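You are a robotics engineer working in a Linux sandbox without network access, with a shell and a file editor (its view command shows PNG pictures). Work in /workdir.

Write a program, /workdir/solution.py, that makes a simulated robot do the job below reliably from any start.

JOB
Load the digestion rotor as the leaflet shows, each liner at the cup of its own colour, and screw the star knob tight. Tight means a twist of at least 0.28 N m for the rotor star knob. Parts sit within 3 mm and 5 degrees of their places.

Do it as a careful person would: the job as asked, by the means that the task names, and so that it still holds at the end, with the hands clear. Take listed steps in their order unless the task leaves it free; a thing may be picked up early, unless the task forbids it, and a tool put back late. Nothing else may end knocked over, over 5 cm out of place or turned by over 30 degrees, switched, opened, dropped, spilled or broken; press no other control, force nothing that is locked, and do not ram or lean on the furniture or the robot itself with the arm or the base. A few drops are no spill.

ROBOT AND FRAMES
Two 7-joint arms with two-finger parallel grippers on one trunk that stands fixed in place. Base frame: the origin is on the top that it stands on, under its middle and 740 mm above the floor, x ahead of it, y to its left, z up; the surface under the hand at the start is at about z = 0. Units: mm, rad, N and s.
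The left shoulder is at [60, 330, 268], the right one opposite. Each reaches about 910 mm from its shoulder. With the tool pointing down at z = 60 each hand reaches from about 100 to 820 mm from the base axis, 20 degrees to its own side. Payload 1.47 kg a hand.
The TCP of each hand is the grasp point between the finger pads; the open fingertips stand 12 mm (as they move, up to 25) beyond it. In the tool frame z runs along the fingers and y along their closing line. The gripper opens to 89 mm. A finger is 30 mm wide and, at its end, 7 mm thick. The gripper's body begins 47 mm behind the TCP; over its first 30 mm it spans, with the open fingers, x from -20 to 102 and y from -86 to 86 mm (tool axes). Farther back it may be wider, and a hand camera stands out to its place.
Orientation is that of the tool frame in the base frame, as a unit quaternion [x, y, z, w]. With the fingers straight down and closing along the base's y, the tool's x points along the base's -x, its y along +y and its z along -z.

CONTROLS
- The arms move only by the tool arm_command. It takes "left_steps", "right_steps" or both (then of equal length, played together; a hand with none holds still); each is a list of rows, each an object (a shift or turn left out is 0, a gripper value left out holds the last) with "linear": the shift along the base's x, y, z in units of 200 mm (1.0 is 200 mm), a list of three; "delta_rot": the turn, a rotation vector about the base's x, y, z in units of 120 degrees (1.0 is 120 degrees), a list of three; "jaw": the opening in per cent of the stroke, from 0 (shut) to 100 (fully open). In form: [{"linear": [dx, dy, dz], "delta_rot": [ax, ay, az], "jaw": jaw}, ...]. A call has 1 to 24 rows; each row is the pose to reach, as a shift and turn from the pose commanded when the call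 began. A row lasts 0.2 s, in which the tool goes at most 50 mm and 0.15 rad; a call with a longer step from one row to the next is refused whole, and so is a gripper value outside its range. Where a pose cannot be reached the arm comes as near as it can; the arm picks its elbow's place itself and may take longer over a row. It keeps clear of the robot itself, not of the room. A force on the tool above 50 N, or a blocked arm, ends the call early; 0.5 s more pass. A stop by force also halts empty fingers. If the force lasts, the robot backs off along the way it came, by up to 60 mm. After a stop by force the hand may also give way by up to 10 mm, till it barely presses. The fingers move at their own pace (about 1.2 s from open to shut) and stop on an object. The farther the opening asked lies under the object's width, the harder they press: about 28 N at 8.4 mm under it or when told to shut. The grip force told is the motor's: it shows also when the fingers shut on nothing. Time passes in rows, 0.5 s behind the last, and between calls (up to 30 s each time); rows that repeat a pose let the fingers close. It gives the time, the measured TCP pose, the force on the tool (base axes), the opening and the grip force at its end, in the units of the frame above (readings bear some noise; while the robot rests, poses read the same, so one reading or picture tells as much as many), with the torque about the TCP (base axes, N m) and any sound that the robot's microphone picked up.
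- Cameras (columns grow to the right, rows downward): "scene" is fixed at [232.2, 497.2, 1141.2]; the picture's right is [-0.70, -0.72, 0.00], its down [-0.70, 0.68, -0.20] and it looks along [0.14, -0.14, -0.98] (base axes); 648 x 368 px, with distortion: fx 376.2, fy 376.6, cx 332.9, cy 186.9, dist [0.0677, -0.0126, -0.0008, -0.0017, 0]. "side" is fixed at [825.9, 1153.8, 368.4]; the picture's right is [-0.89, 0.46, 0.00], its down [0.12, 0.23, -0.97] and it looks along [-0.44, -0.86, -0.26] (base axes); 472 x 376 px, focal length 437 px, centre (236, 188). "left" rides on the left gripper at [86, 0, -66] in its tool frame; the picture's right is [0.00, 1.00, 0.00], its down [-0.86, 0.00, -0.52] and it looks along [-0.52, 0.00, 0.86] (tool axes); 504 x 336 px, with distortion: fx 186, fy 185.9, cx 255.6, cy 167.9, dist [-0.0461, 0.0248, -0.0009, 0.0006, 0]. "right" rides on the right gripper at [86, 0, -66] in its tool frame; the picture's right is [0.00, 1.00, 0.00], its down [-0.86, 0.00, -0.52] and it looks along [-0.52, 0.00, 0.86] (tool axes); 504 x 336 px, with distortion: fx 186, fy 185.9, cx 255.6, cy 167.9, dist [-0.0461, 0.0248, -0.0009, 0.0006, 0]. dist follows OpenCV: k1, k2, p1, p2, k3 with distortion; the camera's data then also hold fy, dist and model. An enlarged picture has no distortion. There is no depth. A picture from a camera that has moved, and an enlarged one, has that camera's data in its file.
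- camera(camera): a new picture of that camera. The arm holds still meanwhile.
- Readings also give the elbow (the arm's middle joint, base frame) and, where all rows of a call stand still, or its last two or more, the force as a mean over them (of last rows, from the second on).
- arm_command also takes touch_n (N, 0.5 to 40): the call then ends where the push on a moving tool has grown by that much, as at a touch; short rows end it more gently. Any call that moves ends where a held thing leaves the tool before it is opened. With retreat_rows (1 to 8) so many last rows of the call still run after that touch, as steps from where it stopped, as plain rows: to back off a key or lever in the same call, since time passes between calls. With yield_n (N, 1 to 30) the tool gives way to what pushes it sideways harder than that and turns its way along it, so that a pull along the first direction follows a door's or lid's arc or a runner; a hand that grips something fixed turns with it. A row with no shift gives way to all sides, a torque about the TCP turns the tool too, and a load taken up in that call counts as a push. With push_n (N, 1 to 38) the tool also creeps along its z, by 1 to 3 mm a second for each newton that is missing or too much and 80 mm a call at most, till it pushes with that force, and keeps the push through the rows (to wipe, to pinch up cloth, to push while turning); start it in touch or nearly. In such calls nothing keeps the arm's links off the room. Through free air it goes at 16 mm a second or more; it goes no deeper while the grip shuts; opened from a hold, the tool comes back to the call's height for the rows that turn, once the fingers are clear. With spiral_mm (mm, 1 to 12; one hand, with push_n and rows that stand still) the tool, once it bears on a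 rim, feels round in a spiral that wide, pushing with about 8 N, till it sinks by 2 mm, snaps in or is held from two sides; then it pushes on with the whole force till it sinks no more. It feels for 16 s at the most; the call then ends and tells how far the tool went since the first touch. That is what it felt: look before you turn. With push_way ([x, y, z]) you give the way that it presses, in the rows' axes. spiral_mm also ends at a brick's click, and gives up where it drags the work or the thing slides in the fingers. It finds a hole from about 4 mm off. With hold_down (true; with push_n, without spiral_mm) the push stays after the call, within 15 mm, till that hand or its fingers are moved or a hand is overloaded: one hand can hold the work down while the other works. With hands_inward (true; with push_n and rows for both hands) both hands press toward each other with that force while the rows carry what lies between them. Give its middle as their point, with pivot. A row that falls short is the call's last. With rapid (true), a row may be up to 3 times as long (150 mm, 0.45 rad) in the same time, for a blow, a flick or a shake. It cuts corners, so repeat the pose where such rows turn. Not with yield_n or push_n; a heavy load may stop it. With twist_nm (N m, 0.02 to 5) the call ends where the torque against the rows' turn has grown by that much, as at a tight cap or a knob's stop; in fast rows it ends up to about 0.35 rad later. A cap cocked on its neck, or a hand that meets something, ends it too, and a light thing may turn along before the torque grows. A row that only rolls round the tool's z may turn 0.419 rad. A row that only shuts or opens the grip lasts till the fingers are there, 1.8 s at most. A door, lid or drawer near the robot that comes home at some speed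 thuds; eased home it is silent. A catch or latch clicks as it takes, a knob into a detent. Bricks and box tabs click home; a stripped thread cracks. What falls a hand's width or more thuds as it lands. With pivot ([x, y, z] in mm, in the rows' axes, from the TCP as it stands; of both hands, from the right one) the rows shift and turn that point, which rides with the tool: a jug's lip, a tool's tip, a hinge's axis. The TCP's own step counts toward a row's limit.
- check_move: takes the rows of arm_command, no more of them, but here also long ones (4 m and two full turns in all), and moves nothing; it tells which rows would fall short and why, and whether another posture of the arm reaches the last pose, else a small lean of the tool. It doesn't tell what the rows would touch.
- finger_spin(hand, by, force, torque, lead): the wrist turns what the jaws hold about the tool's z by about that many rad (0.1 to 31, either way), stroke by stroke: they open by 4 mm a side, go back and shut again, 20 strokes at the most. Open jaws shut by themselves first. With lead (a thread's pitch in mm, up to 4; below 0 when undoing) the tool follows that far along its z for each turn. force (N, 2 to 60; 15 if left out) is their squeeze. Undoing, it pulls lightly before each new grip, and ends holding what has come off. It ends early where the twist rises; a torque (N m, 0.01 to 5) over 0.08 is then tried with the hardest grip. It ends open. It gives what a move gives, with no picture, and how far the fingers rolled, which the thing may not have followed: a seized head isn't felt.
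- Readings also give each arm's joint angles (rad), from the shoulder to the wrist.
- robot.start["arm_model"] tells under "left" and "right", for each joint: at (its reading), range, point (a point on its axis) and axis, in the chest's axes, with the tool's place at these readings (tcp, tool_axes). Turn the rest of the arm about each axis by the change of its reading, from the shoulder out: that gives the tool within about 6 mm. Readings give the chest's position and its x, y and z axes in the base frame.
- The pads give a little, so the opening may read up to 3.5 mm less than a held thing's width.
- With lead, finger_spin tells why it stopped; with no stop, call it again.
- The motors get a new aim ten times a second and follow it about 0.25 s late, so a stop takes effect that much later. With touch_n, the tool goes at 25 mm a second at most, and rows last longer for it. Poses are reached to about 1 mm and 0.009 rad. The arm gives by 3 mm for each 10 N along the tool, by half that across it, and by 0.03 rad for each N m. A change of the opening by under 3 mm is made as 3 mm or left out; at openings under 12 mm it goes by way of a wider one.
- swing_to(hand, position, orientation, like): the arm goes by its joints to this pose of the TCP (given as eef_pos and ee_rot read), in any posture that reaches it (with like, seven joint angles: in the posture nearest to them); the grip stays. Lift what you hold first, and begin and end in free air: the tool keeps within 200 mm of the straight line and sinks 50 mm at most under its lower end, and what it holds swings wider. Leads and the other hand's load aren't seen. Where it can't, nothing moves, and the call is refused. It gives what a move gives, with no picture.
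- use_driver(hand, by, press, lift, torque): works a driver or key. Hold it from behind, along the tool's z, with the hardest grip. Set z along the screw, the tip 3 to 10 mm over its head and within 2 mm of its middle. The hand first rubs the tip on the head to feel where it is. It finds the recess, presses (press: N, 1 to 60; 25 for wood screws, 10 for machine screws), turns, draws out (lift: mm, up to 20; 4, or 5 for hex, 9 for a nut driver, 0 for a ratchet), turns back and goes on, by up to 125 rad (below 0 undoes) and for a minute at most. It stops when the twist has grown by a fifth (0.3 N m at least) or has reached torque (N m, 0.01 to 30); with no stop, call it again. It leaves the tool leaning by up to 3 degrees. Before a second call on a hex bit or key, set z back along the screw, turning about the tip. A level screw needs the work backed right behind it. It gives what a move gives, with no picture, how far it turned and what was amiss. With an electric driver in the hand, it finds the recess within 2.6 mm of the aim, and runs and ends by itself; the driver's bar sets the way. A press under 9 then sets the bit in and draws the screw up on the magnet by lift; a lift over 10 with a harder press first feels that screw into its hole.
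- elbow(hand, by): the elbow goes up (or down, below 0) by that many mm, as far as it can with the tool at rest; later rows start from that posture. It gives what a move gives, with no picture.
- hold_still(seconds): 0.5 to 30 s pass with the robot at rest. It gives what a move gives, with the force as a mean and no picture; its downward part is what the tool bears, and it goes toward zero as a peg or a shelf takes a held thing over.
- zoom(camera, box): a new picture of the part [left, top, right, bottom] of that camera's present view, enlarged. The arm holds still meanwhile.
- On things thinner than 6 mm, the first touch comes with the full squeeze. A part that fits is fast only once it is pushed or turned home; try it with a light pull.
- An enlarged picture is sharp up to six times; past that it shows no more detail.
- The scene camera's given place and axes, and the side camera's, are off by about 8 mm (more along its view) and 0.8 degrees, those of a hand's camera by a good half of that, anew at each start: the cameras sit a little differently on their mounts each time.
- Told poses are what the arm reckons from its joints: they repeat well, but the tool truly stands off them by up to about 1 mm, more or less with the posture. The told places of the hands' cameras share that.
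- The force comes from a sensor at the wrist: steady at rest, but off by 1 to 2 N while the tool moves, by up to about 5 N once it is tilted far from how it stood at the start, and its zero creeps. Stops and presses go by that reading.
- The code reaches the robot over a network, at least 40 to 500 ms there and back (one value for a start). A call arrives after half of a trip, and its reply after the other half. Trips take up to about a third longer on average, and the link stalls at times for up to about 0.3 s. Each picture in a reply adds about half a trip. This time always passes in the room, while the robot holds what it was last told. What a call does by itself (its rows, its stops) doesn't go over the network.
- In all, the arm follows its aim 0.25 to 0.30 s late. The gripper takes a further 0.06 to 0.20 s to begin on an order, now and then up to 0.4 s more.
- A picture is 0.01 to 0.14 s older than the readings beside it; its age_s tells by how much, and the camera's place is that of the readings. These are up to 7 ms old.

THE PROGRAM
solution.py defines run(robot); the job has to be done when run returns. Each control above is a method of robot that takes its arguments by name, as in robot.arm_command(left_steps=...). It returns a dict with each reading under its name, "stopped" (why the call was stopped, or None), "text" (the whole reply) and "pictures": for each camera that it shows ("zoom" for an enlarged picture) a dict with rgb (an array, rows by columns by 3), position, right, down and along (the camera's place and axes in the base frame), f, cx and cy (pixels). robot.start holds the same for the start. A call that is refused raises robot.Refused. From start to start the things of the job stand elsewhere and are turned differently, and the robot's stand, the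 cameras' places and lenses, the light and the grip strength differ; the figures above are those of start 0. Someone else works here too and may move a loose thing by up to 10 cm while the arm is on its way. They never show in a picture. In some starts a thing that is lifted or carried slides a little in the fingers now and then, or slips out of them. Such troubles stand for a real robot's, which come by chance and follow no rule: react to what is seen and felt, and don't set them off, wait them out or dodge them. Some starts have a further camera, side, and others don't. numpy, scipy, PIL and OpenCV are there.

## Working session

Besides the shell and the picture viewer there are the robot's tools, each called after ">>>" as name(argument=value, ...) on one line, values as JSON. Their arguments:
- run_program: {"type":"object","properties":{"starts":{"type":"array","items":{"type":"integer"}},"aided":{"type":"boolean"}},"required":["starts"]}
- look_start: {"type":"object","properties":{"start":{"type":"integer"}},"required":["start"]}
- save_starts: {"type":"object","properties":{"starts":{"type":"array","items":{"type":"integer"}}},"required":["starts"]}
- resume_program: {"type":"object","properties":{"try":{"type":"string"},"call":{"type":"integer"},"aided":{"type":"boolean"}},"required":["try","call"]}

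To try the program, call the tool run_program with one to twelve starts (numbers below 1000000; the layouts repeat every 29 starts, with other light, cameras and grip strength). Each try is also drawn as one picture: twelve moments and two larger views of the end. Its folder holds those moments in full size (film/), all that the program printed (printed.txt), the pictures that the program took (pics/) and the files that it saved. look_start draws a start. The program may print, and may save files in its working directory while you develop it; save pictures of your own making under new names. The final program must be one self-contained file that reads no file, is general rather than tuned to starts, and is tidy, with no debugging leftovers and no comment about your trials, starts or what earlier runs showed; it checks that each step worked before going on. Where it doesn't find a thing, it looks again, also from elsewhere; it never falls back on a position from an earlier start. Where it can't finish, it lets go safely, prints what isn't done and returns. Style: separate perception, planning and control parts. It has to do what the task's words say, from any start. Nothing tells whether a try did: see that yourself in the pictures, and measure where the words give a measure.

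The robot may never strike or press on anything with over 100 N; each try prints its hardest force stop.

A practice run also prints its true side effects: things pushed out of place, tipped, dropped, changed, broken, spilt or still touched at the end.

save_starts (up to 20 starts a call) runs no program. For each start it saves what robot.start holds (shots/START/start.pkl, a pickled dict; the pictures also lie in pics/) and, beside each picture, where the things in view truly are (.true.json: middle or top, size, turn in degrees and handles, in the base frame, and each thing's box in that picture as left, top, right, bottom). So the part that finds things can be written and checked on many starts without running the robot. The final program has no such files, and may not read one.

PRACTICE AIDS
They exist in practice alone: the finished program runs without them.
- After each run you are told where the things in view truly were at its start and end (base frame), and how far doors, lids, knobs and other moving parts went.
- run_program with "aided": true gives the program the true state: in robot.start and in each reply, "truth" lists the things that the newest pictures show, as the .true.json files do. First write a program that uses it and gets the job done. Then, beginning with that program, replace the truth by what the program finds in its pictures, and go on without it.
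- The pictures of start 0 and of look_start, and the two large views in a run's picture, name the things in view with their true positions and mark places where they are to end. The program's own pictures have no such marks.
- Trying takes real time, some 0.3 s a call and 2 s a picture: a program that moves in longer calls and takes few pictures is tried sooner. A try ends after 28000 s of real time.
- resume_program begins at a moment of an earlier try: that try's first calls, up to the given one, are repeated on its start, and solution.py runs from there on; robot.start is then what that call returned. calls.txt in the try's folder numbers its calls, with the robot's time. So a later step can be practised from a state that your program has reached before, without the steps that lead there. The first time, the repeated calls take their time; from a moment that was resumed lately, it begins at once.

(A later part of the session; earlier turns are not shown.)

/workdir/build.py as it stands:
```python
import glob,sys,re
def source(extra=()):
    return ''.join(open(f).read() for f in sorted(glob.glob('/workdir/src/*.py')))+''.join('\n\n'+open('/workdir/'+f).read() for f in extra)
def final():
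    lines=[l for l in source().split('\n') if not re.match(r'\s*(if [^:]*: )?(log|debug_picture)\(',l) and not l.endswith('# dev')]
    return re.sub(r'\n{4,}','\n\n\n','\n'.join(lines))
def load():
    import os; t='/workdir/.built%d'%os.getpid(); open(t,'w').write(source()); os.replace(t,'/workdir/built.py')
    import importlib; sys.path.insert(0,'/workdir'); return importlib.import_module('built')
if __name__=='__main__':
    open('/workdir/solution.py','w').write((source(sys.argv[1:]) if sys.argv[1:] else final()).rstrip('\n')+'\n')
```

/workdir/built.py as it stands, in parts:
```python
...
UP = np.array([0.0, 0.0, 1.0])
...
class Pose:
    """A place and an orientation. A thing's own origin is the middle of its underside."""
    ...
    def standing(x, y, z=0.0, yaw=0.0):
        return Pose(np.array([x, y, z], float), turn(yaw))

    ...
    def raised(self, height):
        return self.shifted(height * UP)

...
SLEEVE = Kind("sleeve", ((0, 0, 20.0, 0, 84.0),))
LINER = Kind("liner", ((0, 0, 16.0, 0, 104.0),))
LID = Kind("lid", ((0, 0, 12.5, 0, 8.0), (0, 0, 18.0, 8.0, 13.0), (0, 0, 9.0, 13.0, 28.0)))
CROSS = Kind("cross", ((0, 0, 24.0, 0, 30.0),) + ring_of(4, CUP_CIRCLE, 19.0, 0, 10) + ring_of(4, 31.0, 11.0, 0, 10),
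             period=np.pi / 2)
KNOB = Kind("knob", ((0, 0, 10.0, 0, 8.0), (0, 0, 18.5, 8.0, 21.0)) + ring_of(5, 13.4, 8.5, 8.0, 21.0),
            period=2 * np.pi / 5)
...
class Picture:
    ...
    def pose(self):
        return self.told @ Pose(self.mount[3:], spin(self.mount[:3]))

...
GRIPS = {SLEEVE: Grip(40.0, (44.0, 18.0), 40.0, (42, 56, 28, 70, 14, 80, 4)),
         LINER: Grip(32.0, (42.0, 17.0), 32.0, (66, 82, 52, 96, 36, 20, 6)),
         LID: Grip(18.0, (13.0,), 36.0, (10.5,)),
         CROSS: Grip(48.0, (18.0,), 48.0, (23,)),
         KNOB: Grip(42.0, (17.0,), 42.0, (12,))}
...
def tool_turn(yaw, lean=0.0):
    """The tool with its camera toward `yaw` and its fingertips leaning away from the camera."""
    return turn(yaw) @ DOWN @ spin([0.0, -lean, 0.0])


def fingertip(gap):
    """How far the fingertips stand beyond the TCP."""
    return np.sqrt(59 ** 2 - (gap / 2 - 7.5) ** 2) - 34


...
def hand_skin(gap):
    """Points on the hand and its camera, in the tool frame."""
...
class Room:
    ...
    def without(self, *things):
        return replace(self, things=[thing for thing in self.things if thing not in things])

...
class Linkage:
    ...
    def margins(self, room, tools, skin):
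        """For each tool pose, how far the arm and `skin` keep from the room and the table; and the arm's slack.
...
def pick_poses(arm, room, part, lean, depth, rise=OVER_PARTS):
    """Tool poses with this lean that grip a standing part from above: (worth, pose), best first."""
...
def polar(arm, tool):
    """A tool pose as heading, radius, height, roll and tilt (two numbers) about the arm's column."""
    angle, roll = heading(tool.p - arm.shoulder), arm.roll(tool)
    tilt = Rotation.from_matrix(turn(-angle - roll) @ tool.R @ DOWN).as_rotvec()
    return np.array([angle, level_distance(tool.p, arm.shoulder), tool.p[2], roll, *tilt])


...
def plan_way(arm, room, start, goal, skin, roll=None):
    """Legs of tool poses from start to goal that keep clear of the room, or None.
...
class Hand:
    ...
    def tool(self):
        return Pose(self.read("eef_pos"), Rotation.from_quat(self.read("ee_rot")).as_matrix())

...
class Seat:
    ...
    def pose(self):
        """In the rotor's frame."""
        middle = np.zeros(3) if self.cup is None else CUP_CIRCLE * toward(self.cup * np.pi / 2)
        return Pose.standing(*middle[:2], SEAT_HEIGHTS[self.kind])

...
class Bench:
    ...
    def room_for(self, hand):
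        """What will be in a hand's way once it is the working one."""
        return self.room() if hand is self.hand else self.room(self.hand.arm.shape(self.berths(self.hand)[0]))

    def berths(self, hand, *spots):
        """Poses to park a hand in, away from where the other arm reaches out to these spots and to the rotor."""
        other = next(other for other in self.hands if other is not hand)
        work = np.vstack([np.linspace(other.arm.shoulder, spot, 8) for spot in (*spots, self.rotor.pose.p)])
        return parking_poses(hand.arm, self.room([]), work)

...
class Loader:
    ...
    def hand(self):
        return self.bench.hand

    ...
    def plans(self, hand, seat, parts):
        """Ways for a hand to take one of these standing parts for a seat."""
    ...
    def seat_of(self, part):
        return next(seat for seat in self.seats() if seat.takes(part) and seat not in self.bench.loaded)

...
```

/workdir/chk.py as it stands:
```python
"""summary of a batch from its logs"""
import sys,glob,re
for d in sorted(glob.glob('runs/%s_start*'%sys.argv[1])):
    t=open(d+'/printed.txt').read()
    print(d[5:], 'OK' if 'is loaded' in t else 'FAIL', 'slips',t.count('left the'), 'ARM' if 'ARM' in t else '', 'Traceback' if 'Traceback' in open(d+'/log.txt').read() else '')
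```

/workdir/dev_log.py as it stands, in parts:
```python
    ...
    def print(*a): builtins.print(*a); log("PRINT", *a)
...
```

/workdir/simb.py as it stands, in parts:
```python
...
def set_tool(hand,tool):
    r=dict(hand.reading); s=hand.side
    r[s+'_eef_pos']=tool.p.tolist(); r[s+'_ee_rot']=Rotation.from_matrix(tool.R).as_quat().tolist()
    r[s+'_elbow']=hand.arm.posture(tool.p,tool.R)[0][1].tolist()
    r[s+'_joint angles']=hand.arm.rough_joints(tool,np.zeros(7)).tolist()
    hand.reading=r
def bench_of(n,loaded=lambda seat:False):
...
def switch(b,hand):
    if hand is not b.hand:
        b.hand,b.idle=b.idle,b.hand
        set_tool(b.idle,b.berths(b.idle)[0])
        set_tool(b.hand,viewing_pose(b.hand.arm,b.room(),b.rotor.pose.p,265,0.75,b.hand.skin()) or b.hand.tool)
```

```bash
cd /workdir && cat > t_350c.py <<'EOF'
from simb import *
import built
def grip_pose(kind, yaw, lean, depth, cornered=1.0):
    R, aside = tool_turn(yaw, lean), np.clip(18 * lean, -13, 13) * cornered
    contact = np.array([aside, 0.0, fingertip(GRIPS[kind].width)])
    corner_drop = (16 - abs(aside)) * np.sin(abs(lean))
    return Pose((kind.height - depth + corner_drop) * UP - R @ contact, R)
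built.grip_pose=grip_pose
for n,xy in((350,(-33.4,-72)),(34,(130,270))):
  b,L=bench_of(n,lambda s: s.kind in(SLEEVE,LINER))
  lid=min([t for t in b.loose if t.kind is LID],key=lambda t:np.linalg.norm(t.pose.p[:2]-xy)); lid.pose=Pose.standing(*xy)
  for h in b.hands:
    room=b.room_for(h)
    for lean in range(-70,80,10):
        for w,t in pick_poses(h.arm,room,lid,np.radians(lean),13.)[:1]:
            print(n,h.side,lean,round(w,1),polar(h.arm,t),h.arm.margins(room.without(lid),[t],hand_skin(32)))
EOF
python3 t_350c.py; export OMP_NUM_THREADS=1 OPENBLAS_NUM_THREADS=1; time timeout 560 python3 t_cover.py 1 1300
```

```text
350 right 40 -9.9 [  1.96 272.78  44.42   1.71  -0.     0.7   -0.  ] (array([2.23]), array([43.38]))
350 right 50 -10.2 [  1.96 272.78  43.31   1.71   0.     0.87   0.  ] (array([1.72]), array([50.31]))
916 Counter({'ok': 912, 'NOWAY': 2, 'clear': 1, 'NOPLAN': 1})
(2024, 'knob', [88.0, -7.0], 'ok', -57, 'left')
(32, 'knob', [130.0, -163.0], 'ok', -37, 'right')
(12, 'knob', [72.0, -183.0], 'ok', -38, 'right')
(153, 'knob', [3.0, -158.0], 'ok', -41, 'right')
(2043, 'knob', [135.0, -166.0], 'ok', -36, 'right')
(2025, 'knob', [55.0, -140.0], 'ok', -37, 'right')
(22, 'knob', [142.0, -188.0], 'ok', -36, 'right')
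(38, 'knob', [131.0, -236.0], 'ok', -38, 'right')
(18, 'knob', [84.0, 186.0], 'ok', -33, 'left')
(350, 'knob', [91.0, -10.0], 'ok', -57, 'left')
(2047, 'knob', [76.0, -40.0], 'ok', -42, 'left')
(2044, 'knob', [768.0, -504.0], 'ok', -32, 'right')
(12, 'knob', [-12.0, -92.0], 'ok', -54, 'right')
(12, 'knob', [-26.0, -157.0], 'NOWAY', -40, 'right')
(2043, 'knob', [50.0, -144.0], 'ok', -37, 'right')
(2021, 'knob', [-14.0, 93.0], 'ok', -42, 'left')
(2027, 'lid', [76.0, 9.0], 'clear', 0)
(2045, 'knob', [195.0, -183.0], 'ok', -33, 'left')
(2055, 'knob', [169.0, -192.0], 'ok', -36, 'right')
(161, 'knob', [165.0, -161.0], 'ok', -33, 'left')
(350, 'knob', [57.0, -72.0], 'ok', -32, 'left')
(2027, 'knob', [-6.0, -90.0], 'ok', -60, 'right')
(2044, 'knob', [755.0, -456.0], 'ok', -31, 'right')
(32, 'knob', [86.0, -159.0], 'ok', -37, 'right')
(34, 'liner', [258.0, -226.0], 'NOWAY', -3, 'left')
(34, 'liner', [381.0, -168.0], 'NOPLAN', 0)
real	7m58.564s
user	15m21.143s
sys	0m13.704s
```

```bash
cd /workdir && cat > t_350d.py <<'EOF'
from simb import *
order=[SLEEVE,LINER,LID,CROSS,KNOB]
for n,kind,xy in((12,KNOB,(-26,-157)),(34,LINER,(258,-226)),(34,LINER,(381,-168)),(2027,LID,(76,9)),(34,LID,(130,270))):
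    b,L=bench_of(n,lambda s: order.index(s.kind)<order.index(kind))
    part=min([t for t in b.loose if t.kind is kind],key=lambda t:np.linalg.norm(t.pose.p[:2]-xy)); part.pose=Pose.standing(*xy,yaw=part.pose.yaw)
    seat=L.seat_of(part); print('==',n,kind.name,xy,b.hand.side,'idle at',polar(b.idle.arm,b.idle.tool)[:3], 'leaflet',b.leaflet.p,b.leaflet.yaw)
    for rep in range(2):
        for h in b.hands:
            for p in sorted(L.plans(h,seat,[part]),key=lambda p:-p.worth)[:3]:
                saved=[(x,x.reading) for x in b.hands]; was=b.hand,b.idle
                switch(b,h)
                ok=plan_way(h.arm,b.room(),h.tool,p.tool.raised(122),hand_skin(round(p.width+14))) is not None
                print('  ',rep,h.side,round(p.worth,1),p.direct,polar(h.arm,p.tool),ok)
                for x,r in saved: x.reading=r
                b.hand,b.idle=was
        set_tool(b.idle,b.berths(b.idle,part.middle)[0]); set_tool(b.hand,b.berths(b.hand)[0])
EOF
python3 t_350d.py
```

```text
== 12 knob (-26, -157) left idle at [  0.17 190.   550.  ] leaflet [442.76   6.24   0.  ] -2.356194490192345
   0 right -39.6 False [  2.05 195.43  32.3    0.87  -0.     0.52  -0.  ] False
   0 right -43.8 False [  2.05 196.65  32.24   0.86  -0.     0.7   -0.  ] True
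   0 right -44.8 False [  2.04 197.77  31.49   0.25  -0.     0.35  -0.  ] False
   1 right -39.6 False [  2.05 195.43  32.3    0.87  -0.     0.52  -0.  ] False
   1 right -43.8 False [  2.05 196.65  32.24   0.86  -0.     0.7   -0.  ] True
   1 right -44.8 False [  2.04 197.77  31.49   0.25  -0.     0.35  -0.  ] False
== 34 liner (258, -226) left idle at [  0.52 260.   550.  ] leaflet [481.19  84.58   0.  ] -2.3911010752322315
   0 left -3.0 True [ -1.22 587.62  91.12   2.31   0.     0.52  -0.  ] False
   0 left -5.2 True [ -1.22 587.62  91.12  -0.84   0.    -0.52   0.  ] False
   0 left -71.0 False [ -1.21 585.63  90.96   2.03   0.     0.7    0.  ] True
   0 right -21.6 True [  0.49 227.03  91.12   0.59   0.     0.52  -0.  ] True
   0 right -23.7 True [  0.48 226.12  90.39   0.07  -0.     0.35   0.  ] True
   0 right -25.4 True [  0.48 226.12 115.39   0.07  -0.     0.35   0.  ] True
   1 left 4.6 True [ -1.23 590.68  88.79   1.26   0.     0.17  -0.  ] True
   1 left 3.8 True [ -1.23 590.68  88.79  -1.88   0.    -0.17   0.  ] True
   1 left 2.8 True [ -1.22 591.07  90.39   1.26   0.     0.35  -0.  ] True
   1 right -21.6 True [  0.49 227.03  91.12   0.59   0.     0.52  -0.  ] True
   1 right -23.7 True [  0.48 226.12  90.39   0.07  -0.     0.35   0.  ] True
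   1 right -25.4 True [  0.48 226.12 115.39   0.07  -0.     0.35   0.  ] True
== 34 liner (381, -168) left idle at [  0.52 260.   550.  ] leaflet [481.19  84.58   0.  ] -2.3911010752322315
   1 left 1.4 True [ -1.   593.23  90.39  -1.32  -0.     0.35   0.  ] True
   1 left -7.5 True [ -1.   593.63  91.12  -1.32  -0.     0.52   0.  ] False
== 2027 lid (76, 9) left idle at [  0.17 190.   550.  ] leaflet [474.58  48.03   0.  ] -2.3387411976724017
== 34 lid (130, 270) left idle at [  0.52 260.   550.  ] leaflet [481.19  84.58   0.  ] -2.3911010752322315
```

```bash
cd /workdir && rm -rf src_bak17 && cp -r src src_bak17 && python3 build.py && cp solution.py final_v4.py && python3 build.py dev_log.py
```

```text
(no output)
```

>>> run_program(starts=[370,371,372,373,374,375,376,377,378,379,380,381])

```text
start 370: the program ran to its end; ended at 887 s after 474 calls; force stops 0; side effects: none; picture: runs/084_start370/film.png
truly, at the start (base frame, mm): digestion rotor middle [302.0, 165.0, 84.0], turned -130.0 degrees; pressure sleeve middle [502.0, 366.0, 42.0], turned -24.0 degrees; red banded liner middle [112.0, -46.0, 52.0], turned 135.0 degrees; liner lid middle [638.0, 314.0, 14.0], turned 20.0 degrees; pressure sleeve middle [404.0, 59.0, 42.0], turned -46.0 degrees; yellow banded liner middle [131.0, 136.0, 52.0], turned 179.0 degrees; liner lid middle [381.0, 388.0, 14.0], turned 87.0 degrees; pressure sleeve middle [289.0, 459.0, 42.0], turned -160.0 degrees; green banded liner middle [210.0, -20.0, 52.0], turned 154.0 degrees; liner lid middle [347.0, 10.0, 14.0], turned -16.0 degrees; pressure sleeve middle [394.0, 292.0, 42.0], turned -116.0 degrees; blue banded liner middle [49.0, 115.0, 52.0], turned -179.0 degrees; liner lid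 middle [217.0, 298.0, 14.0], turned 103.0 degrees; rotor clamping cross middle [601.0, 457.0, 15.0], turned -27.0 degrees; rotor star knob middle [163.0, -95.0, 11.0], turned -150.0 degrees; leaflet middle [500.0, -54.0, 133.0], turned -135.0 degrees
truly, at the end (base frame, mm): digestion rotor middle [302.0, 164.0, 84.0], turned -131.0 degrees; pressure sleeve middle [358.0, 168.0, 56.0], turned -50.0 degrees; red banded liner middle [297.0, 221.0, 66.0], turned -93.0 degrees; liner lid middle [247.0, 161.0, 124.0], turned -96.0 degrees; pressure sleeve middle [246.0, 161.0, 56.0], turned 159.0 degrees; yellow banded liner middle [247.0, 161.0, 66.0], turned 116.0 degrees; liner lid middle [306.0, 109.0, 124.0], turned 33.0 degrees; pressure sleeve middle [298.0, 220.0, 56.0], turned -105.0 degrees; green banded liner middle [306.0, 109.0, 66.0], turned 157.0 degrees; liner lid middle [298.0, 220.0, 124.0], turned 109.0 degrees; pressure sleeve middle [306.0, 109.0, 56.0], turned -172.0 degrees; blue banded liner middle [358.0, 169.0, 66.0], turned -115.0 degrees; liner lid middle [358.0, 169.0, 124.0], turned 57.0 degrees; rotor clamping cross middle [302.0, 165.0, 138.0], turned -41.0 degrees; rotor star knob middle [302.0, 164.0, 164.0], turned -69.0 degrees
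The rotor is loaded and the knob tightened to 0.45 N m.
real 656 s, cpu 39 s, calls 474

start 371: the program ran to its end; ended at 668 s after 445 calls; force stops 0; side effects: none; picture: runs/084_start371/film.png
truly, at the start (base frame, mm): digestion rotor middle [339.0, 198.0, 84.0], turned -135.0 degrees; pressure sleeve middle [256.0, 494.0, 42.0], turned -125.0 degrees; red banded liner middle [256.0, -88.0, 52.0], turned -51.0 degrees; liner lid middle [463.0, 385.0, 14.0], turned 34.0 degrees; pressure sleeve middle [567.0, 301.0, 42.0], turned 121.0 degrees; yellow banded liner middle [158.0, 127.0, 52.0], turned 168.0 degrees; liner lid middle [162.0, 278.0, 14.0], turned -41.0 degrees; pressure sleeve middle [643.0, 441.0, 42.0], turned -62.0 degrees; green banded liner middle [258.0, 14.0, 52.0], turned 144.0 degrees; liner lid middle [376.0, 413.0, 14.0], turned -23.0 degrees; pressure sleeve middle [492.0, 163.0, 42.0], turned 169.0 degrees; blue banded liner middle [68.0, 57.0, 52.0], turned 61.0 degrees; liner lid middle [392.0, 57.0, 14.0], turned -126.0 degrees; rotor clamping cross middle [522.0, 561.0, 15.0], turned 47.0 degrees; rotor star knob middle [146.0, -37.0, 11.0], turned -127.0 degrees; leaflet middle [560.0, -1.0, 133.0], turned -134.0 degrees
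truly, at the end (base frame, mm): digestion rotor middle [339.0, 198.0, 84.0], turned -135.0 degrees; pressure sleeve middle [395.0, 198.0, 56.0], turned -175.0 degrees; red banded liner middle [340.0, 254.0, 66.0], turned 68.0 degrees; liner lid middle [284.0, 198.0, 124.0], turned -66.0 degrees; pressure sleeve middle [339.0, 142.0, 56.0], turned 41.0 degrees; yellow banded liner middle [284.0, 197.0, 66.0], turned 82.0 degrees; liner lid middle [396.0, 198.0, 124.0], turned -52.0 degrees; pressure sleeve middle [284.0, 198.0, 56.0], turned 137.0 degrees; green banded liner middle [339.0, 142.0, 66.0], turned 147.0 degrees; liner lid middle [340.0, 142.0, 124.0], turned -73.0 degrees; pressure sleeve middle [340.0, 254.0, 56.0], turned -111.0 degrees; blue banded liner middle [395.0, 198.0, 66.0], turned 140.0 degrees; liner lid middle [340.0, 254.0, 124.0], turned -17.0 degrees; rotor clamping cross middle [340.0, 198.0, 138.0], turned -45.0 degrees; rotor star knob middle [339.0, 198.0, 164.0], turned -64.0 degrees
The rotor is loaded and the knob tightened to 0.45 N m.
real 554 s, cpu 35 s, calls 445

start 372: the program ran to its end; ended at 962 s after 491 calls; force stops 0; side effects: none; picture: runs/084_start372/film.png
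truly, at the start (base frame, mm): digestion rotor middle [301.0, 229.0, 84.0], turned -135.0 degrees; pressure sleeve middle [600.0, 281.0, 42.0], turned 31.0 degrees; red banded liner middle [250.0, -113.0, 52.0], turned -49.0 degrees; liner lid middle [522.0, 612.0, 14.0], turned -144.0 degrees; pressure sleeve middle [516.0, 364.0, 42.0], turned 11.0 degrees; yellow banded liner middle [175.0, 152.0, 52.0], turned 137.0 degrees; liner lid middle [422.0, 291.0, 14.0], turned -41.0 degrees; pressure sleeve middle [547.0, 199.0, 42.0], turned -76.0 degrees; green banded liner middle [365.0, 88.0, 52.0], turned 123.0 degrees; liner lid middle [264.0, 21.0, 14.0], turned 101.0 degrees; pressure sleeve middle [449.0, 152.0, 42.0], turned -124.0 degrees; blue banded liner middle [202.0, -15.0, 52.0], turned 138.0 degrees; liner lid middle [130.0, 247.0, 14.0], turned -117.0 degrees; rotor clamping cross middle [770.0, 377.0, 15.0], turned -95.0 degrees; rotor star knob middle [126.0, -98.0, 11.0], turned 156.0 degrees; leaflet middle [550.0, -19.0, 133.0], turned -136.0 degrees
truly, at the end (base frame, mm): digestion rotor middle [301.0, 229.0, 84.0], turned -140.0 degrees; pressure sleeve middle [305.0, 285.0, 56.0], turned 105.0 degrees; red banded liner middle [305.0, 286.0, 66.0], turned 68.0 degrees; liner lid middle [306.0, 286.0, 124.0], turned -144.0 degrees; pressure sleeve middle [296.0, 173.0, 56.0], turned -73.0 degrees; yellow banded liner middle [244.0, 234.0, 66.0], turned 43.0 degrees; liner lid middle [296.0, 173.0, 124.0], turned -95.0 degrees; pressure sleeve middle [245.0, 234.0, 56.0], turned 140.0 degrees; green banded liner middle [297.0, 173.0, 66.0], turned 108.0 degrees; liner lid middle [245.0, 234.0, 124.0], turned 37.0 degrees; pressure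 sleeve middle [357.0, 224.0, 56.0], turned -128.0 degrees; blue banded liner middle [357.0, 224.0, 66.0], turned -168.0 degrees; liner lid middle [357.0, 224.0, 124.0], turned -81.0 degrees; rotor clamping cross middle [301.0, 230.0, 138.0], turned 130.0 degrees; rotor star knob middle [301.0, 229.0, 164.0], turned -145.0 degrees
lid at the red cup: the part is no longer where it was
The rotor is loaded and the knob tightened to 0.49 N m.
real 735 s, cpu 51 s, calls 491

start 373: the program ran to its end; ended at 836 s after 490 calls; force stops 0; side effects: none; picture: runs/084_start373/film.png
truly, at the start (base frame, mm): digestion rotor middle [365.0, 160.0, 84.0], turned 127.0 degrees; pressure sleeve middle [342.0, 377.0, 42.0], turned -62.0 degrees; red banded liner middle [341.0, -144.0, 52.0], turned 20.0 degrees; liner lid middle [689.0, 361.0, 14.0], turned 139.0 degrees; pressure sleeve middle [426.0, 494.0, 42.0], turned -92.0 degrees; yellow banded liner middle [281.0, 40.0, 52.0], turned 148.0 degrees; liner lid middle [286.0, 291.0, 14.0], turned -121.0 degrees; pressure sleeve middle [523.0, 250.0, 42.0], turned -79.0 degrees; green banded liner middle [297.0, -28.0, 52.0], turned -84.0 degrees; liner lid middle [203.0, 112.0, 14.0], turned -121.0 degrees; pressure sleeve middle [447.0, 295.0, 42.0], turned 105.0 degrees; blue banded liner middle [91.0, 163.0, 52.0], turned -121.0 degrees; liner lid middle [156.0, 48.0, 14.0], turned 158.0 degrees; rotor clamping cross middle [552.0, 559.0, 15.0], turned -153.0 degrees; rotor star knob middle [227.0, -136.0, 11.0], turned -41.0 degrees; leaflet middle [556.0, 23.0, 133.0], turned -132.0 degrees
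truly, at the end (base frame, mm): digestion rotor middle [364.0, 159.0, 84.0], turned 126.0 degrees; pressure sleeve middle [308.0, 169.0, 56.0], turned 129.0 degrees; red banded liner middle [419.0, 151.0, 66.0], turned -28.0 degrees; liner lid middle [309.0, 168.0, 124.0], turned 10.0 degrees; pressure sleeve middle [356.0, 104.0, 56.0], turned 139.0 degrees; yellow banded liner middle [373.0, 215.0, 66.0], turned -101.0 degrees; liner lid middle [419.0, 151.0, 124.0], turned -130.0 degrees; pressure sleeve middle [419.0, 151.0, 56.0], turned -79.0 degrees; green banded liner middle [308.0, 168.0, 66.0], turned 175.0 degrees; liner lid middle [373.0, 214.0, 124.0], turned -60.0 degrees; pressure sleeve middle [373.0, 214.0, 56.0], turned -179.0 degrees; blue banded liner middle [356.0, 104.0, 66.0], turned -122.0 degrees; liner lid middle [355.0, 104.0, 124.0], turned -171.0 degrees; rotor clamping cross middle [364.0, 160.0, 138.0], turned 126.0 degrees; rotor star knob middle [364.0, 159.0, 164.0], turned -3.0 degrees
knob: the hand fell short of its goal
The rotor is loaded and the knob tightened to 0.46 N m.
real 659 s, cpu 45 s, calls 490

start 374: the program ran to its end; ended at 940 s after 535 calls; force stops 0; side effects: none; picture: runs/084_start374/film.png
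truly, at the start (base frame, mm): digestion rotor middle [347.0, 205.0, 84.0], turned -138.0 degrees; pressure sleeve middle [417.0, 359.0, 42.0], turned 106.0 degrees; red banded liner middle [281.0, 8.0, 52.0], turned 160.0 degrees; liner lid middle [417.0, 61.0, 14.0], turned -7.0 degrees; pressure sleeve middle [606.0, 304.0, 42.0], turned 138.0 degrees; yellow banded liner middle [226.0, 106.0, 52.0], turned -30.0 degrees; liner lid middle [374.0, 572.0, 14.0], turned 148.0 degrees; pressure sleeve middle [482.0, 466.0, 42.0], turned -90.0 degrees; green banded liner middle [328.0, -35.0, 52.0], turned -136.0 degrees; liner lid middle [499.0, 272.0, 14.0], turned -93.0 degrees; pressure sleeve middle [183.0, 338.0, 42.0], turned 82.0 degrees; blue banded liner middle [144.0, 52.0, 52.0], turned 30.0 degrees; liner lid middle [129.0, -21.0, 14.0], turned 157.0 degrees; rotor clamping cross middle [618.0, 451.0, 15.0], turned 46.0 degrees; rotor star knob middle [65.0, -58.0, 11.0], turned -27.0 degrees; leaflet middle [544.0, -19.0, 133.0], turned -134.0 degrees
truly, at the end (base frame, mm): digestion rotor middle [346.0, 205.0, 84.0], turned -139.0 degrees; pressure sleeve middle [350.0, 261.0, 56.0], turned -179.0 degrees; red banded liner middle [350.0, 261.0, 66.0], turned -76.0 degrees; liner lid middle [351.0, 261.0, 124.0], turned -1.0 degrees; pressure sleeve middle [343.0, 150.0, 56.0], turned 45.0 degrees; yellow banded liner middle [290.0, 209.0, 66.0], turned -128.0 degrees; liner lid middle [343.0, 150.0, 124.0], turned 64.0 degrees; pressure sleeve middle [290.0, 209.0, 56.0], turned 107.0 degrees; green banded liner middle [343.0, 150.0, 66.0], turned -141.0 degrees; liner lid middle [403.0, 201.0, 124.0], turned -117.0 degrees; pressure sleeve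 middle [403.0, 201.0, 56.0], turned 58.0 degrees; blue banded liner middle [402.0, 201.0, 66.0], turned -129.0 degrees; liner lid middle [290.0, 209.0, 124.0], turned 84.0 degrees; rotor clamping cross middle [347.0, 205.0, 138.0], turned 41.0 degrees; rotor star knob middle [346.0, 205.0, 164.0], turned 13.0 degrees
liner at the blue cup: a move was stopped: stopped in row 9 (left hand): the held thing left the tool; the commanded pose is now the measured one
knob: the hand fell short of its goal
The rotor is loaded and the knob tightened to 0.46 N m.
real 760 s, cpu 89 s, calls 535

start 375: the program ran to its end; ended at 723 s after 453 calls; force stops 0; side effects: none; picture: runs/084_start375/film.png
truly, at the start (base frame, mm): digestion rotor middle [258.0, 253.0, 84.0], turned -42.0 degrees; pressure sleeve middle [475.0, 236.0, 42.0], turned -29.0 degrees; red banded liner middle [205.0, -140.0, 52.0], turned -137.0 degrees; liner lid middle [282.0, 81.0, 14.0], turned -112.0 degrees; pressure sleeve middle [451.0, 405.0, 42.0], turned 83.0 degrees; yellow banded liner middle [180.0, 106.0, 52.0], turned 103.0 degrees; liner lid middle [367.0, 159.0, 14.0], turned -73.0 degrees; pressure sleeve middle [587.0, 252.0, 42.0], turned -141.0 degrees; green banded liner middle [314.0, 14.0, 52.0], turned -71.0 degrees; liner lid middle [458.0, 311.0, 14.0], turned 124.0 degrees; pressure sleeve middle [611.0, 354.0, 42.0], turned -98.0 degrees; blue banded liner middle [62.0, 128.0, 52.0], turned 32.0 degrees; liner lid middle [445.0, 144.0, 14.0], turned -45.0 degrees; rotor clamping cross middle [554.0, 476.0, 15.0], turned 56.0 degrees; rotor star knob middle [207.0, -59.0, 11.0], turned 123.0 degrees; leaflet middle [550.0, -21.0, 133.0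], turned -136.0 degrees
truly, at the end (base frame, mm): digestion rotor middle [258.0, 253.0, 84.0], turned -42.0 degrees; pressure sleeve middle [256.0, 309.0, 56.0], turned 44.0 degrees; red banded liner middle [202.0, 250.0, 66.0], turned -47.0 degrees; liner lid middle [261.0, 197.0, 124.0], turned -100.0 degrees; pressure sleeve middle [203.0, 250.0, 56.0], turned -25.0 degrees; yellow banded liner middle [261.0, 197.0, 66.0], turned 104.0 degrees; liner lid middle [202.0, 250.0, 124.0], turned -140.0 degrees; pressure sleeve middle [314.0, 255.0, 56.0], turned -129.0 degrees; green banded liner middle [315.0, 255.0, 66.0], turned -36.0 degrees; liner lid middle [256.0, 309.0, 124.0], turned 157.0 degrees; pressure sleeve middle [261.0, 197.0, 56.0], turned -175.0 degrees; blue banded liner middle [256.0, 309.0, 66.0], turned -174.0 degrees; liner lid middle [315.0, 255.0, 124.0], turned -33.0 degrees; rotor clamping cross middle [259.0, 253.0, 138.0], turned 47.0 degrees; rotor star knob middle [258.0, 253.0, 164.0], turned -166.0 degrees
The rotor is loaded and the knob tightened to 0.45 N m.
real 621 s, cpu 55 s, calls 453

start 376: the program ran to its end; ended at 726 s after 449 calls; force stops 0; side effects: none; picture: runs/084_start376/film.png
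truly, at the start (base frame, mm): digestion rotor middle [320.0, 174.0, 84.0], turned -133.0 degrees; pressure sleeve middle [633.0, 272.0, 42.0], turned 23.0 degrees; red banded liner middle [314.0, -170.0, 52.0], turned -180.0 degrees; liner lid middle [424.0, 506.0, 14.0], turned -124.0 degrees; pressure sleeve middle [756.0, 370.0, 42.0], turned -79.0 degrees; yellow banded liner middle [271.0, 30.0, 52.0], turned 149.0 degrees; liner lid middle [507.0, 144.0, 14.0], turned -133.0 degrees; pressure sleeve middle [403.0, 399.0, 42.0], turned 42.0 degrees; green banded liner middle [309.0, -44.0, 52.0], turned -79.0 degrees; liner lid middle [320.0, 402.0, 14.0], turned -43.0 degrees; pressure sleeve middle [529.0, 325.0, 42.0], turned -169.0 degrees; blue banded liner middle [106.0, 97.0, 52.0], turned -79.0 degrees; liner lid middle [183.0, 289.0, 14.0], turned 115.0 degrees; rotor clamping cross middle [616.0, 570.0, 15.0], turned -138.0 degrees; rotor star knob middle [206.0, -122.0, 11.0], turned 117.0 degrees; leaflet middle [577.0, 12.0, 133.0], turned -135.0 degrees
truly, at the end (base frame, mm): digestion rotor middle [320.0, 174.0, 84.0], turned -133.0 degrees; pressure sleeve middle [322.0, 118.0, 56.0], turned -65.0 degrees; red banded liner middle [318.0, 230.0, 66.0], turned -176.0 degrees; liner lid middle [265.0, 172.0, 124.0], turned 89.0 degrees; pressure sleeve middle [377.0, 175.0, 56.0], turned 143.0 degrees; yellow banded liner middle [265.0, 172.0, 66.0], turned 58.0 degrees; liner lid middle [323.0, 118.0, 124.0], turned 170.0 degrees; pressure sleeve middle [265.0, 172.0, 56.0], turned -117.0 degrees; green banded liner middle [322.0, 118.0, 66.0], turned -80.0 degrees; liner lid middle [319.0, 230.0, 124.0], turned -21.0 degrees; pressure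 sleeve middle [318.0, 230.0, 56.0], turned -87.0 degrees; blue banded liner middle [377.0, 176.0, 66.0], turned -25.0 degrees; liner lid middle [378.0, 175.0, 124.0], turned 87.0 degrees; rotor clamping cross middle [321.0, 174.0, 138.0], turned 137.0 degrees; rotor star knob middle [320.0, 174.0, 164.0], turned -162.0 degrees
The rotor is loaded and the knob tightened to 0.47 N m.
real 608 s, cpu 35 s, calls 449

start 377: the program ran to its end; ended at 738 s after 455 calls; force stops 0; side effects: none; picture: runs/084_start377/film.png
truly, at the start (base frame, mm): digestion rotor middle [406.0, 163.0, 84.0], turned 47.0 degrees; pressure sleeve middle [552.0, 249.0, 42.0], turned -98.0 degrees; red banded liner middle [303.0, 27.0, 52.0], turned 50.0 degrees; liner lid middle [488.0, 283.0, 14.0], turned -3.0 degrees; pressure sleeve middle [302.0, 374.0, 42.0], turned -142.0 degrees; yellow banded liner middle [229.0, 87.0, 52.0], turned -11.0 degrees; liner lid middle [419.0, 478.0, 14.0], turned 6.0 degrees; pressure sleeve middle [450.0, 351.0, 42.0], turned -161.0 degrees; green banded liner middle [277.0, -40.0, 52.0], turned -52.0 degrees; liner lid middle [206.0, 327.0, 14.0], turned 115.0 degrees; pressure sleeve middle [725.0, 315.0, 42.0], turned -88.0 degrees; blue banded liner middle [143.0, 120.0, 52.0], turned 31.0 degrees; liner lid middle [280.0, 224.0, 14.0], turned 34.0 degrees; rotor clamping cross middle [706.0, 495.0, 15.0], turned 27.0 degrees; rotor star knob middle [183.0, -108.0, 11.0], turned 150.0 degrees; leaflet middle [552.0, -7.0, 133.0], turned -137.0 degrees
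truly, at the end (base frame, mm): digestion rotor middle [406.0, 163.0, 84.0], turned 47.0 degrees; pressure sleeve middle [408.0, 106.0, 56.0], turned -129.0 degrees; red banded liner middle [409.0, 106.0, 66.0], turned 45.0 degrees; liner lid middle [351.0, 161.0, 124.0], turned -122.0 degrees; pressure sleeve middle [404.0, 218.0, 56.0], turned -101.0 degrees; yellow banded liner middle [462.0, 165.0, 66.0], turned 36.0 degrees; liner lid middle [405.0, 218.0, 124.0], turned 9.0 degrees; pressure sleeve middle [350.0, 161.0, 56.0], turned 31.0 degrees; green banded liner middle [404.0, 218.0, 66.0], turned 69.0 degrees; liner lid middle [462.0, 164.0, 124.0], turned 93.0 degrees; pressure sleeve middle [462.0, 164.0, 56.0], turned -116.0 degrees; blue banded liner middle [350.0, 161.0, 66.0], turned -41.0 degrees; liner lid middle [409.0, 106.0, 124.0], turned 76.0 degrees; rotor clamping cross middle [407.0, 163.0, 138.0], turned -43.0 degrees; rotor star knob middle [406.0, 163.0, 164.0], turned -166.0 degrees
sleeve at the blue cup: a move was stopped: stopped in row 5 (left hand): the held thing left the tool; the commanded pose is now the measured one
The rotor is loaded and the knob tightened to 0.46 N m.
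real 605 s, cpu 36 s, calls 455

start 378: the program ran to its end; ended at 768 s after 481 calls; force stops 0; side effects: none; picture: runs/084_start378/film.png
truly, at the start (base frame, mm): digestion rotor middle [336.0, 193.0, 84.0], turned -132.0 degrees; pressure sleeve middle [496.0, 238.0, 42.0], turned -4.0 degrees; red banded liner middle [236.0, -89.0, 52.0], turned 44.0 degrees; liner lid middle [356.0, 376.0, 14.0], turned 165.0 degrees; pressure sleeve middle [533.0, 303.0, 42.0], turned -30.0 degrees; yellow banded liner middle [215.0, 96.0, 52.0], turned -148.0 degrees; liner lid middle [438.0, 307.0, 14.0], turned -30.0 degrees; pressure sleeve middle [542.0, 187.0, 42.0], turned 139.0 degrees; green banded liner middle [123.0, 57.0, 52.0], turned -40.0 degrees; liner lid middle [390.0, 59.0, 14.0], turned 121.0 degrees; pressure sleeve middle [337.0, 451.0, 42.0], turned -69.0 degrees; blue banded liner middle [114.0, 133.0, 52.0], turned -116.0 degrees; liner lid middle [153.0, 222.0, 14.0], turned 66.0 degrees; rotor clamping cross middle [479.0, 631.0, 15.0], turned 141.0 degrees; rotor star knob middle [241.0, 17.0, 11.0], turned 155.0 degrees; leaflet middle [546.0, -8.0, 133.0], turned -135.0 degrees
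truly, at the end (base frame, mm): digestion rotor middle [335.0, 193.0, 84.0], turned -132.0 degrees; pressure sleeve middle [338.0, 137.0, 56.0], turned -80.0 degrees; red banded liner middle [332.0, 249.0, 66.0], turned 164.0 degrees; liner lid middle [338.0, 137.0, 124.0], turned 115.0 degrees; pressure sleeve middle [280.0, 190.0, 56.0], turned 173.0 degrees; yellow banded liner middle [280.0, 190.0, 66.0], turned 126.0 degrees; liner lid middle [332.0, 249.0, 124.0], turned -17.0 degrees; pressure sleeve middle [392.0, 196.0, 56.0], turned 113.0 degrees; green banded liner middle [338.0, 137.0, 66.0], turned -20.0 degrees; liner lid middle [280.0, 190.0, 124.0], turned 24.0 degrees; pressure sleeve middle [333.0, 250.0, 56.0], turned -6.0 degrees; blue banded liner middle [391.0, 196.0, 66.0], turned -64.0 degrees; liner lid middle [391.0, 197.0, 124.0], turned 89.0 degrees; rotor clamping cross middle [335.0, 193.0, 138.0], turned 48.0 degrees; rotor star knob middle [335.0, 193.0, 164.0], turned -123.0 degrees
sleeve at the green cup: a move was stopped: stopped in row 5 (left hand): the held thing left the tool; the commanded pose is now the measured one
The rotor is loaded and the knob tightened to 0.47 N m.
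real 653 s, cpu 42 s, calls 481

start 379: the program ran to its end; ended at 1061 s after 583 calls; force stops 0; side effects: none; picture: runs/084_start379/film.png
truly, at the start (base frame, mm): digestion rotor middle [339.0, 198.0, 84.0], turned -135.0 degrees; pressure sleeve middle [267.0, 48.0, 42.0], turned 168.0 degrees; red banded liner middle [271.0, -95.0, 52.0], turned 158.0 degrees; liner lid middle [272.0, 341.0, 14.0], turned 38.0 degrees; pressure sleeve middle [301.0, 503.0, 42.0], turned -25.0 degrees; yellow banded liner middle [217.0, 104.0, 52.0], turned -4.0 degrees; liner lid middle [507.0, 274.0, 14.0], turned 132.0 degrees; pressure sleeve middle [445.0, 303.0, 42.0], turned -81.0 degrees; green banded liner middle [317.0, -45.0, 52.0], turned 24.0 degrees; liner lid middle [163.0, 254.0, 14.0], turned -144.0 degrees; pressure sleeve middle [526.0, 426.0, 42.0], turned 159.0 degrees; blue banded liner middle [106.0, 193.0, 52.0], turned -5.0 degrees; liner lid middle [24.0, -95.0, 14.0], turned 34.0 degrees; rotor clamping cross middle [721.0, 415.0, 15.0], turned 31.0 degrees; rotor star knob middle [142.0, -45.0, 11.0], turned -79.0 degrees; leaflet middle [558.0, 2.0, 133.0], turned -134.0 degrees
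truly, at the end (base frame, mm): digestion rotor middle [339.0, 198.0, 84.0], turned -135.0 degrees; pressure sleeve middle [340.0, 254.0, 56.0], turned -83.0 degrees; red banded liner middle [340.0, 254.0, 66.0], turned 1.0 degrees; liner lid middle [340.0, 254.0, 124.0], turned 58.0 degrees; pressure sleeve middle [340.0, 142.0, 56.0], turned -145.0 degrees; yellow banded liner middle [284.0, 198.0, 66.0], turned -97.0 degrees; liner lid middle [284.0, 198.0, 124.0], turned 26.0 degrees; pressure sleeve middle [396.0, 198.0, 56.0], turned -111.0 degrees; green banded liner middle [340.0, 143.0, 66.0], turned 21.0 degrees; liner lid middle [396.0, 197.0, 124.0], turned -94.0 degrees; pressure sleeve middle [284.0, 198.0, 56.0], turned -1.0 degrees; blue banded liner middle [396.0, 198.0, 66.0], turned 44.0 degrees; liner lid middle [340.0, 142.0, 124.0], turned 74.0 degrees; rotor clamping cross middle [340.0, 198.0, 138.0], turned 45.0 degrees; rotor star knob middle [339.0, 198.0, 164.0], turned -11.0 degrees
liner at the red cup: a move was stopped: stopped in row 6 (left hand): the held thing left the tool; the commanded pose is now the measured one
liner at the red cup: a move was stopped: stopped in row 6 (left hand): the held thing left the tool; the commanded pose is now the measured one
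lid at the green cup: the hand fell short of its goal
lid at the green cup: the hand fell short of its goal
lid at the green cup: the hand fell short of its goal
The rotor is loaded and the knob tightened to 0.48 N m.
real 833 s, cpu 100 s, calls 583

start 380: the program ran to its end; ended at 672 s after 450 calls; force stops 0; side effects: none; picture: runs/084_start380/film.png
truly, at the start (base frame, mm): digestion rotor middle [339.0, 198.0, 84.0], turned -135.0 degrees; pressure sleeve middle [319.0, 436.0, 42.0], turned 86.0 degrees; red banded liner middle [193.0, -14.0, 52.0], turned 94.0 degrees; liner lid middle [399.0, 346.0, 14.0], turned 152.0 degrees; pressure sleeve middle [387.0, 481.0, 42.0], turned -102.0 degrees; yellow banded liner middle [269.0, 50.0, 52.0], turned 16.0 degrees; liner lid middle [142.0, 196.0, 14.0], turned 92.0 degrees; pressure sleeve middle [487.0, 340.0, 42.0], turned -98.0 degrees; green banded liner middle [335.0, 18.0, 52.0], turned 132.0 degrees; liner lid middle [396.0, 51.0, 14.0], turned 94.0 degrees; pressure sleeve middle [523.0, 266.0, 42.0], turned -66.0 degrees; blue banded liner middle [161.0, 68.0, 52.0], turned 166.0 degrees; liner lid middle [457.0, 116.0, 14.0], turned -74.0 degrees; rotor clamping cross middle [631.0, 401.0, 15.0], turned -18.0 degrees; rotor star knob middle [107.0, -77.0, 11.0], turned -36.0 degrees; leaflet middle [540.0, -17.0, 133.0], turned -133.0 degrees
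truly, at the end (base frame, mm): digestion rotor middle [339.0, 198.0, 84.0], turned -135.0 degrees; pressure sleeve middle [283.0, 198.0, 56.0], turned -73.0 degrees; red banded liner middle [340.0, 254.0, 66.0], turned -135.0 degrees; liner lid middle [283.0, 198.0, 124.0], turned 53.0 degrees; pressure sleeve middle [339.0, 254.0, 56.0], turned -52.0 degrees; yellow banded liner middle [283.0, 198.0, 66.0], turned -72.0 degrees; liner lid middle [396.0, 198.0, 124.0], turned 131.0 degrees; pressure sleeve middle [395.0, 198.0, 56.0], turned -128.0 degrees; green banded liner middle [339.0, 142.0, 66.0], turned 125.0 degrees; liner lid middle [340.0, 142.0, 124.0], turned 54.0 degrees; pressure sleeve middle [339.0, 141.0, 56.0], turned -106.0 degrees; blue banded liner middle [395.0, 198.0, 66.0], turned -145.0 degrees; liner lid middle [340.0, 254.0, 124.0], turned -46.0 degrees; rotor clamping cross middle [340.0, 198.0, 138.0], turned -45.0 degrees; rotor star knob middle [339.0, 198.0, 164.0], turned 55.0 degrees
The rotor is loaded and the knob tightened to 0.48 N m.
real 567 s, cpu 33 s, calls 450

start 381: the program ran to its end; ended at 874 s after 478 calls; force stops 0; side effects: none; picture: runs/084_start381/film.png
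truly, at the start (base frame, mm): digestion rotor middle [263.0, 273.0, 84.0], turned 152.0 degrees; pressure sleeve middle [559.0, 261.0, 42.0], turned 129.0 degrees; red banded liner middle [95.0, -30.0, 52.0], turned 14.0 degrees; liner lid middle [455.0, 187.0, 14.0], turned -34.0 degrees; pressure sleeve middle [481.0, 125.0, 42.0], turned -132.0 degrees; yellow banded liner middle [140.0, 132.0, 52.0], turned 84.0 degrees; liner lid middle [489.0, 237.0, 14.0], turned -40.0 degrees; pressure sleeve middle [414.0, 477.0, 42.0], turned -141.0 degrees; green banded liner middle [277.0, -21.0, 52.0], turned -131.0 degrees; liner lid middle [402.0, 68.0, 14.0], turned -89.0 degrees; pressure sleeve middle [345.0, 119.0, 42.0], turned 149.0 degrees; blue banded liner middle [175.0, 21.0, 52.0], turned -97.0 degrees; liner lid middle [204.0, 83.0, 14.0], turned -169.0 degrees; rotor clamping cross middle [502.0, 378.0, 15.0], turned 25.0 degrees; rotor star knob middle [158.0, -89.0, 11.0], turned -35.0 degrees; leaflet middle [487.0, -63.0, 133.0], turned -135.0 degrees
truly, at the end (base frame, mm): digestion rotor middle [263.0, 273.0, 84.0], turned 151.0 degrees; pressure sleeve middle [210.0, 256.0, 56.0], turned 35.0 degrees; red banded liner middle [317.0, 289.0, 66.0], turned 32.0 degrees; liner lid middle [317.0, 289.0, 124.0], turned -27.0 degrees; pressure sleeve middle [317.0, 289.0, 56.0], turned -143.0 degrees; yellow banded liner middle [248.0, 326.0, 66.0], turned -132.0 degrees; liner lid middle [280.0, 218.0, 124.0], turned -54.0 degrees; pressure sleeve middle [279.0, 218.0, 56.0], turned 166.0 degrees; green banded liner middle [210.0, 257.0, 66.0], turned 143.0 degrees; liner lid middle [248.0, 326.0, 124.0], turned -43.0 degrees; pressure sleeve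 middle [248.0, 326.0, 56.0], turned -104.0 degrees; blue banded liner middle [279.0, 218.0, 66.0], turned -63.0 degrees; liner lid middle [210.0, 257.0, 124.0], turned 147.0 degrees; rotor clamping cross middle [264.0, 272.0, 138.0], turned -28.0 degrees; rotor star knob middle [263.0, 273.0, 164.0], turned 64.0 degrees
sleeve at the blue cup: a move was stopped: stopped in row 6 (left hand): the held thing left the tool; the commanded pose is now the measured one
The rotor is loaded and the knob tightened to 0.48 N m.
real 703 s, cpu 59 s, calls 478
```

```bash
cd /workdir && python3 chk.py 084; for s in 373 374 379; do echo == $s; grep -v "   pic " runs/084_start$s/log.txt | grep -B9 -A3 "PRINT.*fell short" | cut -c1-330; done
```

```text
084_start370 OK slips 0  
084_start371 OK slips 0  
084_start372 OK slips 0  
084_start373 OK slips 0  
084_start374 OK slips 1  
084_start375 OK slips 0  
084_start376 OK slips 0  
084_start377 OK slips 1  
084_start378 OK slips 1  
084_start379 OK slips 2  
084_start380 OK slips 0  
084_start381 OK slips 1  
== 373
385 held 0.90 shift [ 0.06 -0.14 -0.01] turn [-0.26  0.05 -0.6 ] gap 41.70
385 measure rotor 0.85 shift [ 0.63 -0.46  0.22] top [ 0.63 -0.46  0.22] tilt 0.00
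387 held 0.88 shift [-0.15  0.09  0.27] turn [-0.15  0.01 -0.4 ] gap 41.70
387 measure rotor 0.86 shift [-0.23 -0.18 -0.  ] top [-0.23 -0.18 -0.  ] tilt 0.00
387   off [ 0.64  0.44 49.37] 0.16 [ 0.22 -0.42  0.25  2.43  0.12  1.13  0.15]
390     [call 390 arm_command] stopped in row 9 (left hand): the force on the tool changed by as much as was asked; the commanded pose now lies on the row's line, as far along as the tool got 
390   down True short 0.86 [ 0.97 -0.39  9.66] [-0.5 -0.1 -0.2] 41.70
391   twisted [0.47 0.1  8.97] [3.3 0.4 4. ]
393 TRACE 
393 PRINT knob: the hand fell short of its goal
396 knob off axis [  0.14   0.78 161.2 ]
396 measure knob 0.87 [-0.33  0.68 -0.76] 161.27 0.69
396   coloured True
== 374
434 held 0.93 shift [ 0.48 -0.46 -0.59] turn [-0.2   0.11  0.21] gap 41.40
434 measure rotor 0.82 shift [-0.24 -0.24  0.28] top [-0.24 -0.24  0.28] tilt 0.00
436 held 0.93 shift [ 0.05 -0.08  0.22] turn [-0.09  0.01 -0.04] gap 41.40
436 measure rotor 0.84 shift [ 0.04 -0.2   0.14] top [ 0.04 -0.2   0.14] tilt 0.00
436   off [ 0.65  0.83 48.82] 0.30 [ 0.22 -0.54  0.16  2.52  0.09  1.17  0.34]
439     [call 439 arm_command] stopped in row 9 (left hand): the force on the tool changed by as much as was asked; the commanded pose now lies on the row's line, as far along as the tool got 
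439   down True short -0.29 [-0.51 -0.6   8.51] [0.4 0.6 0.1] 41.40
440   twisted [ 0.9  -1.65  8.11] [-0.5 -5.6  5.2]
442 TRACE 
442 PRINT knob: the hand fell short of its goal
445 knob off axis [ -0.08  -0.63 161.2 ]
445 measure knob 0.81 [-0.98  1.02  0.09] 161.65 0.96
445   coloured True
== 379
left_ee_rot: [-0.611, 0.792, -0.002, 0.002]
left_contact_force: [0.1, 0.6, 0.3]
left_moment: [-0.1, 0.02, -0.01]
left_finger_gap: 18.0
left_finger_force: 17.8
left_joint angles: [0.864, -0.079, 0.782, 2.304, 0.065, 0.894, -0.225]
left_elbow: [41.0, 295.0, 563.1]
left hand out of reach, approached as far as the arm can: row 1 (row 1: the arm would meet
409 TRACE 
409 PRINT lid at the green cup: the hand fell short of its goal
410 short time: 729.5
left_eef_pos: [25.3, -96.1, 163.2]
left_ee_rot: [-0.611, 0.792, -0.002, 0.002]
--
left_ee_rot: [-0.611, 0.792, -0.002, 0.002]
left_contact_force: [-0.2, 0.5, 0.2]
left_moment: [-0.07, -0.02, -0.01]
left_finger_gap: 18.0
left_finger_force: 18.1
left_joint angles: [0.864, -0.08, 0.78, 2.304, 0.066, 0.897, -0.227]
left_elbow: [41.1, 296.1, 563.0]
left hand out of reach, approached as far as the arm can: row 1 (row 1: the arm would mee
412 TRACE 
412 PRINT lid at the green cup: the hand fell short of its goal
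413 short time: 732.5
left_eef_pos: [25.3, -96.1, 163.1]
left_ee_rot: [-0.611, 0.792, -0.002, 0.002]
--
left_ee_rot: [-0.611, 0.792, -0.002, 0.002]
left_contact_force: [-0.1, 0.4, 0.3]
left_moment: [-0.07, 0.0, -0.01]
left_finger_gap: 18.0
left_finger_force: 17.7
left_joint angles: [0.864, -0.08, 0.78, 2.304, 0.066, 0.897, -0.227]
left_elbow: [41.1, 296.1, 563.0]
left hand out of reach, approached as far as the arm can: row 1 (row 1: the arm would meet 
415 TRACE 
415 PRINT lid at the green cup: the hand fell short of its goal
416 short time: 735.5
left_eef_pos: [25.3, -96.1, 163.1]
left_ee_rot: [-0.611, 0.792, -0.002, 0.002]
```

```bash
cd /workdir && grep -v "   pic " runs/084_start372/log.txt | sed -n '/wrench/,$p' | cut -c1-300 | tail -22
```

```text
432   turned 4.40 4.39 6.30 [ 0.45 -0.15  0.98] 41.40 [-1.9 -1.2 -0.2] [-0.12 -0.23 -0.03] [-0.03  0.5 ]
436 gripped 42.20 24.4 [-0.3  0.1 -0.6]
437   turned 2.42 2.42 6.88 [ 0.35 -0.75 -0.14] 42.20 [ 1.1 -3.2 -0.6] [-0.36 -0.08  0.04] [0.05 0.  ]
438   turned 1.98 1.98 7.35 [-0.75 -0.65 -0.17] 41.40 [-0.5 -1.7  1.2] [0.08 0.27 0.04] [0.05 1.8 ]
442 gripped 41.40 24.6 [-3.  -0.7  0.4]
443   turned 2.42 2.42 7.93 [-0.15 -0.35 -0.09] 41.40 [-4.1 -0.3  1. ] [-0.23  0.02  0.03] [0.04 1.6 ]
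444     [call 444 arm_command] stopped in row 16 (left hand): the torque grew by the amount asked; the commanded pose is now the measured one 
444 TEXT stopped in row 16 (left hand): the torque grew by the amount asked; the commanded pose is now the measured one
444   turned 1.98 1.43 8.27 [-0.25 -0.25 -0.05] 41.40 [-0.7  0.7 -0.3] [-0.29 -0.04 -0.01] [0.  0.3]
448 gripped 41.40 24.9 [-5.3  1.4  2.7]
480   tight 0.49 32 3.58 [0.65 2.8 ] [0.22 0.21 0.1  0.37 0.39 0.19 0.33 0.33 0.56 0.54 0.45 0.43 0.45 0.65]
483 knob off axis [ -0.     0.01 152.45]
483 measure knob 0.83 [-0.03  0.33 -8.19] 152.49 0.31
483   coloured True
483 PRINT The rotor is loaded and the knob tightened to 0.49 N m.
486 swung left [-0.21 -0.62  0.    2.27  0.01  1.49  1.25] [0.13 0.63 0.18]
487 swung left [-0.75 -0.5   0.02  2.09  0.01  1.54  1.  ] [ 0.63 -0.51 -0.4 ]
488 swung left [-1.26 -0.38  0.01  1.91  0.01  1.6   0.75] [-0.02 -0.57 -0.37]
489 swung left [-1.7  -0.24 -0.04  1.7  -0.01  1.69  0.52] [ 1.13 -1.04 -0.75]
490 swung left [-2.19 -0.09 -0.08  1.45 -0.01  1.79  0.26] [ 0.57 -0.37  0.08]
491 swung left [-2.42  0.1  -0.42  1.11  0.04  1.93 -0.03] [0.66 1.19 0.3 ]
491 arrived left [-2.42  0.1  -0.42  1.11  0.04  1.93 -0.03] 
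```

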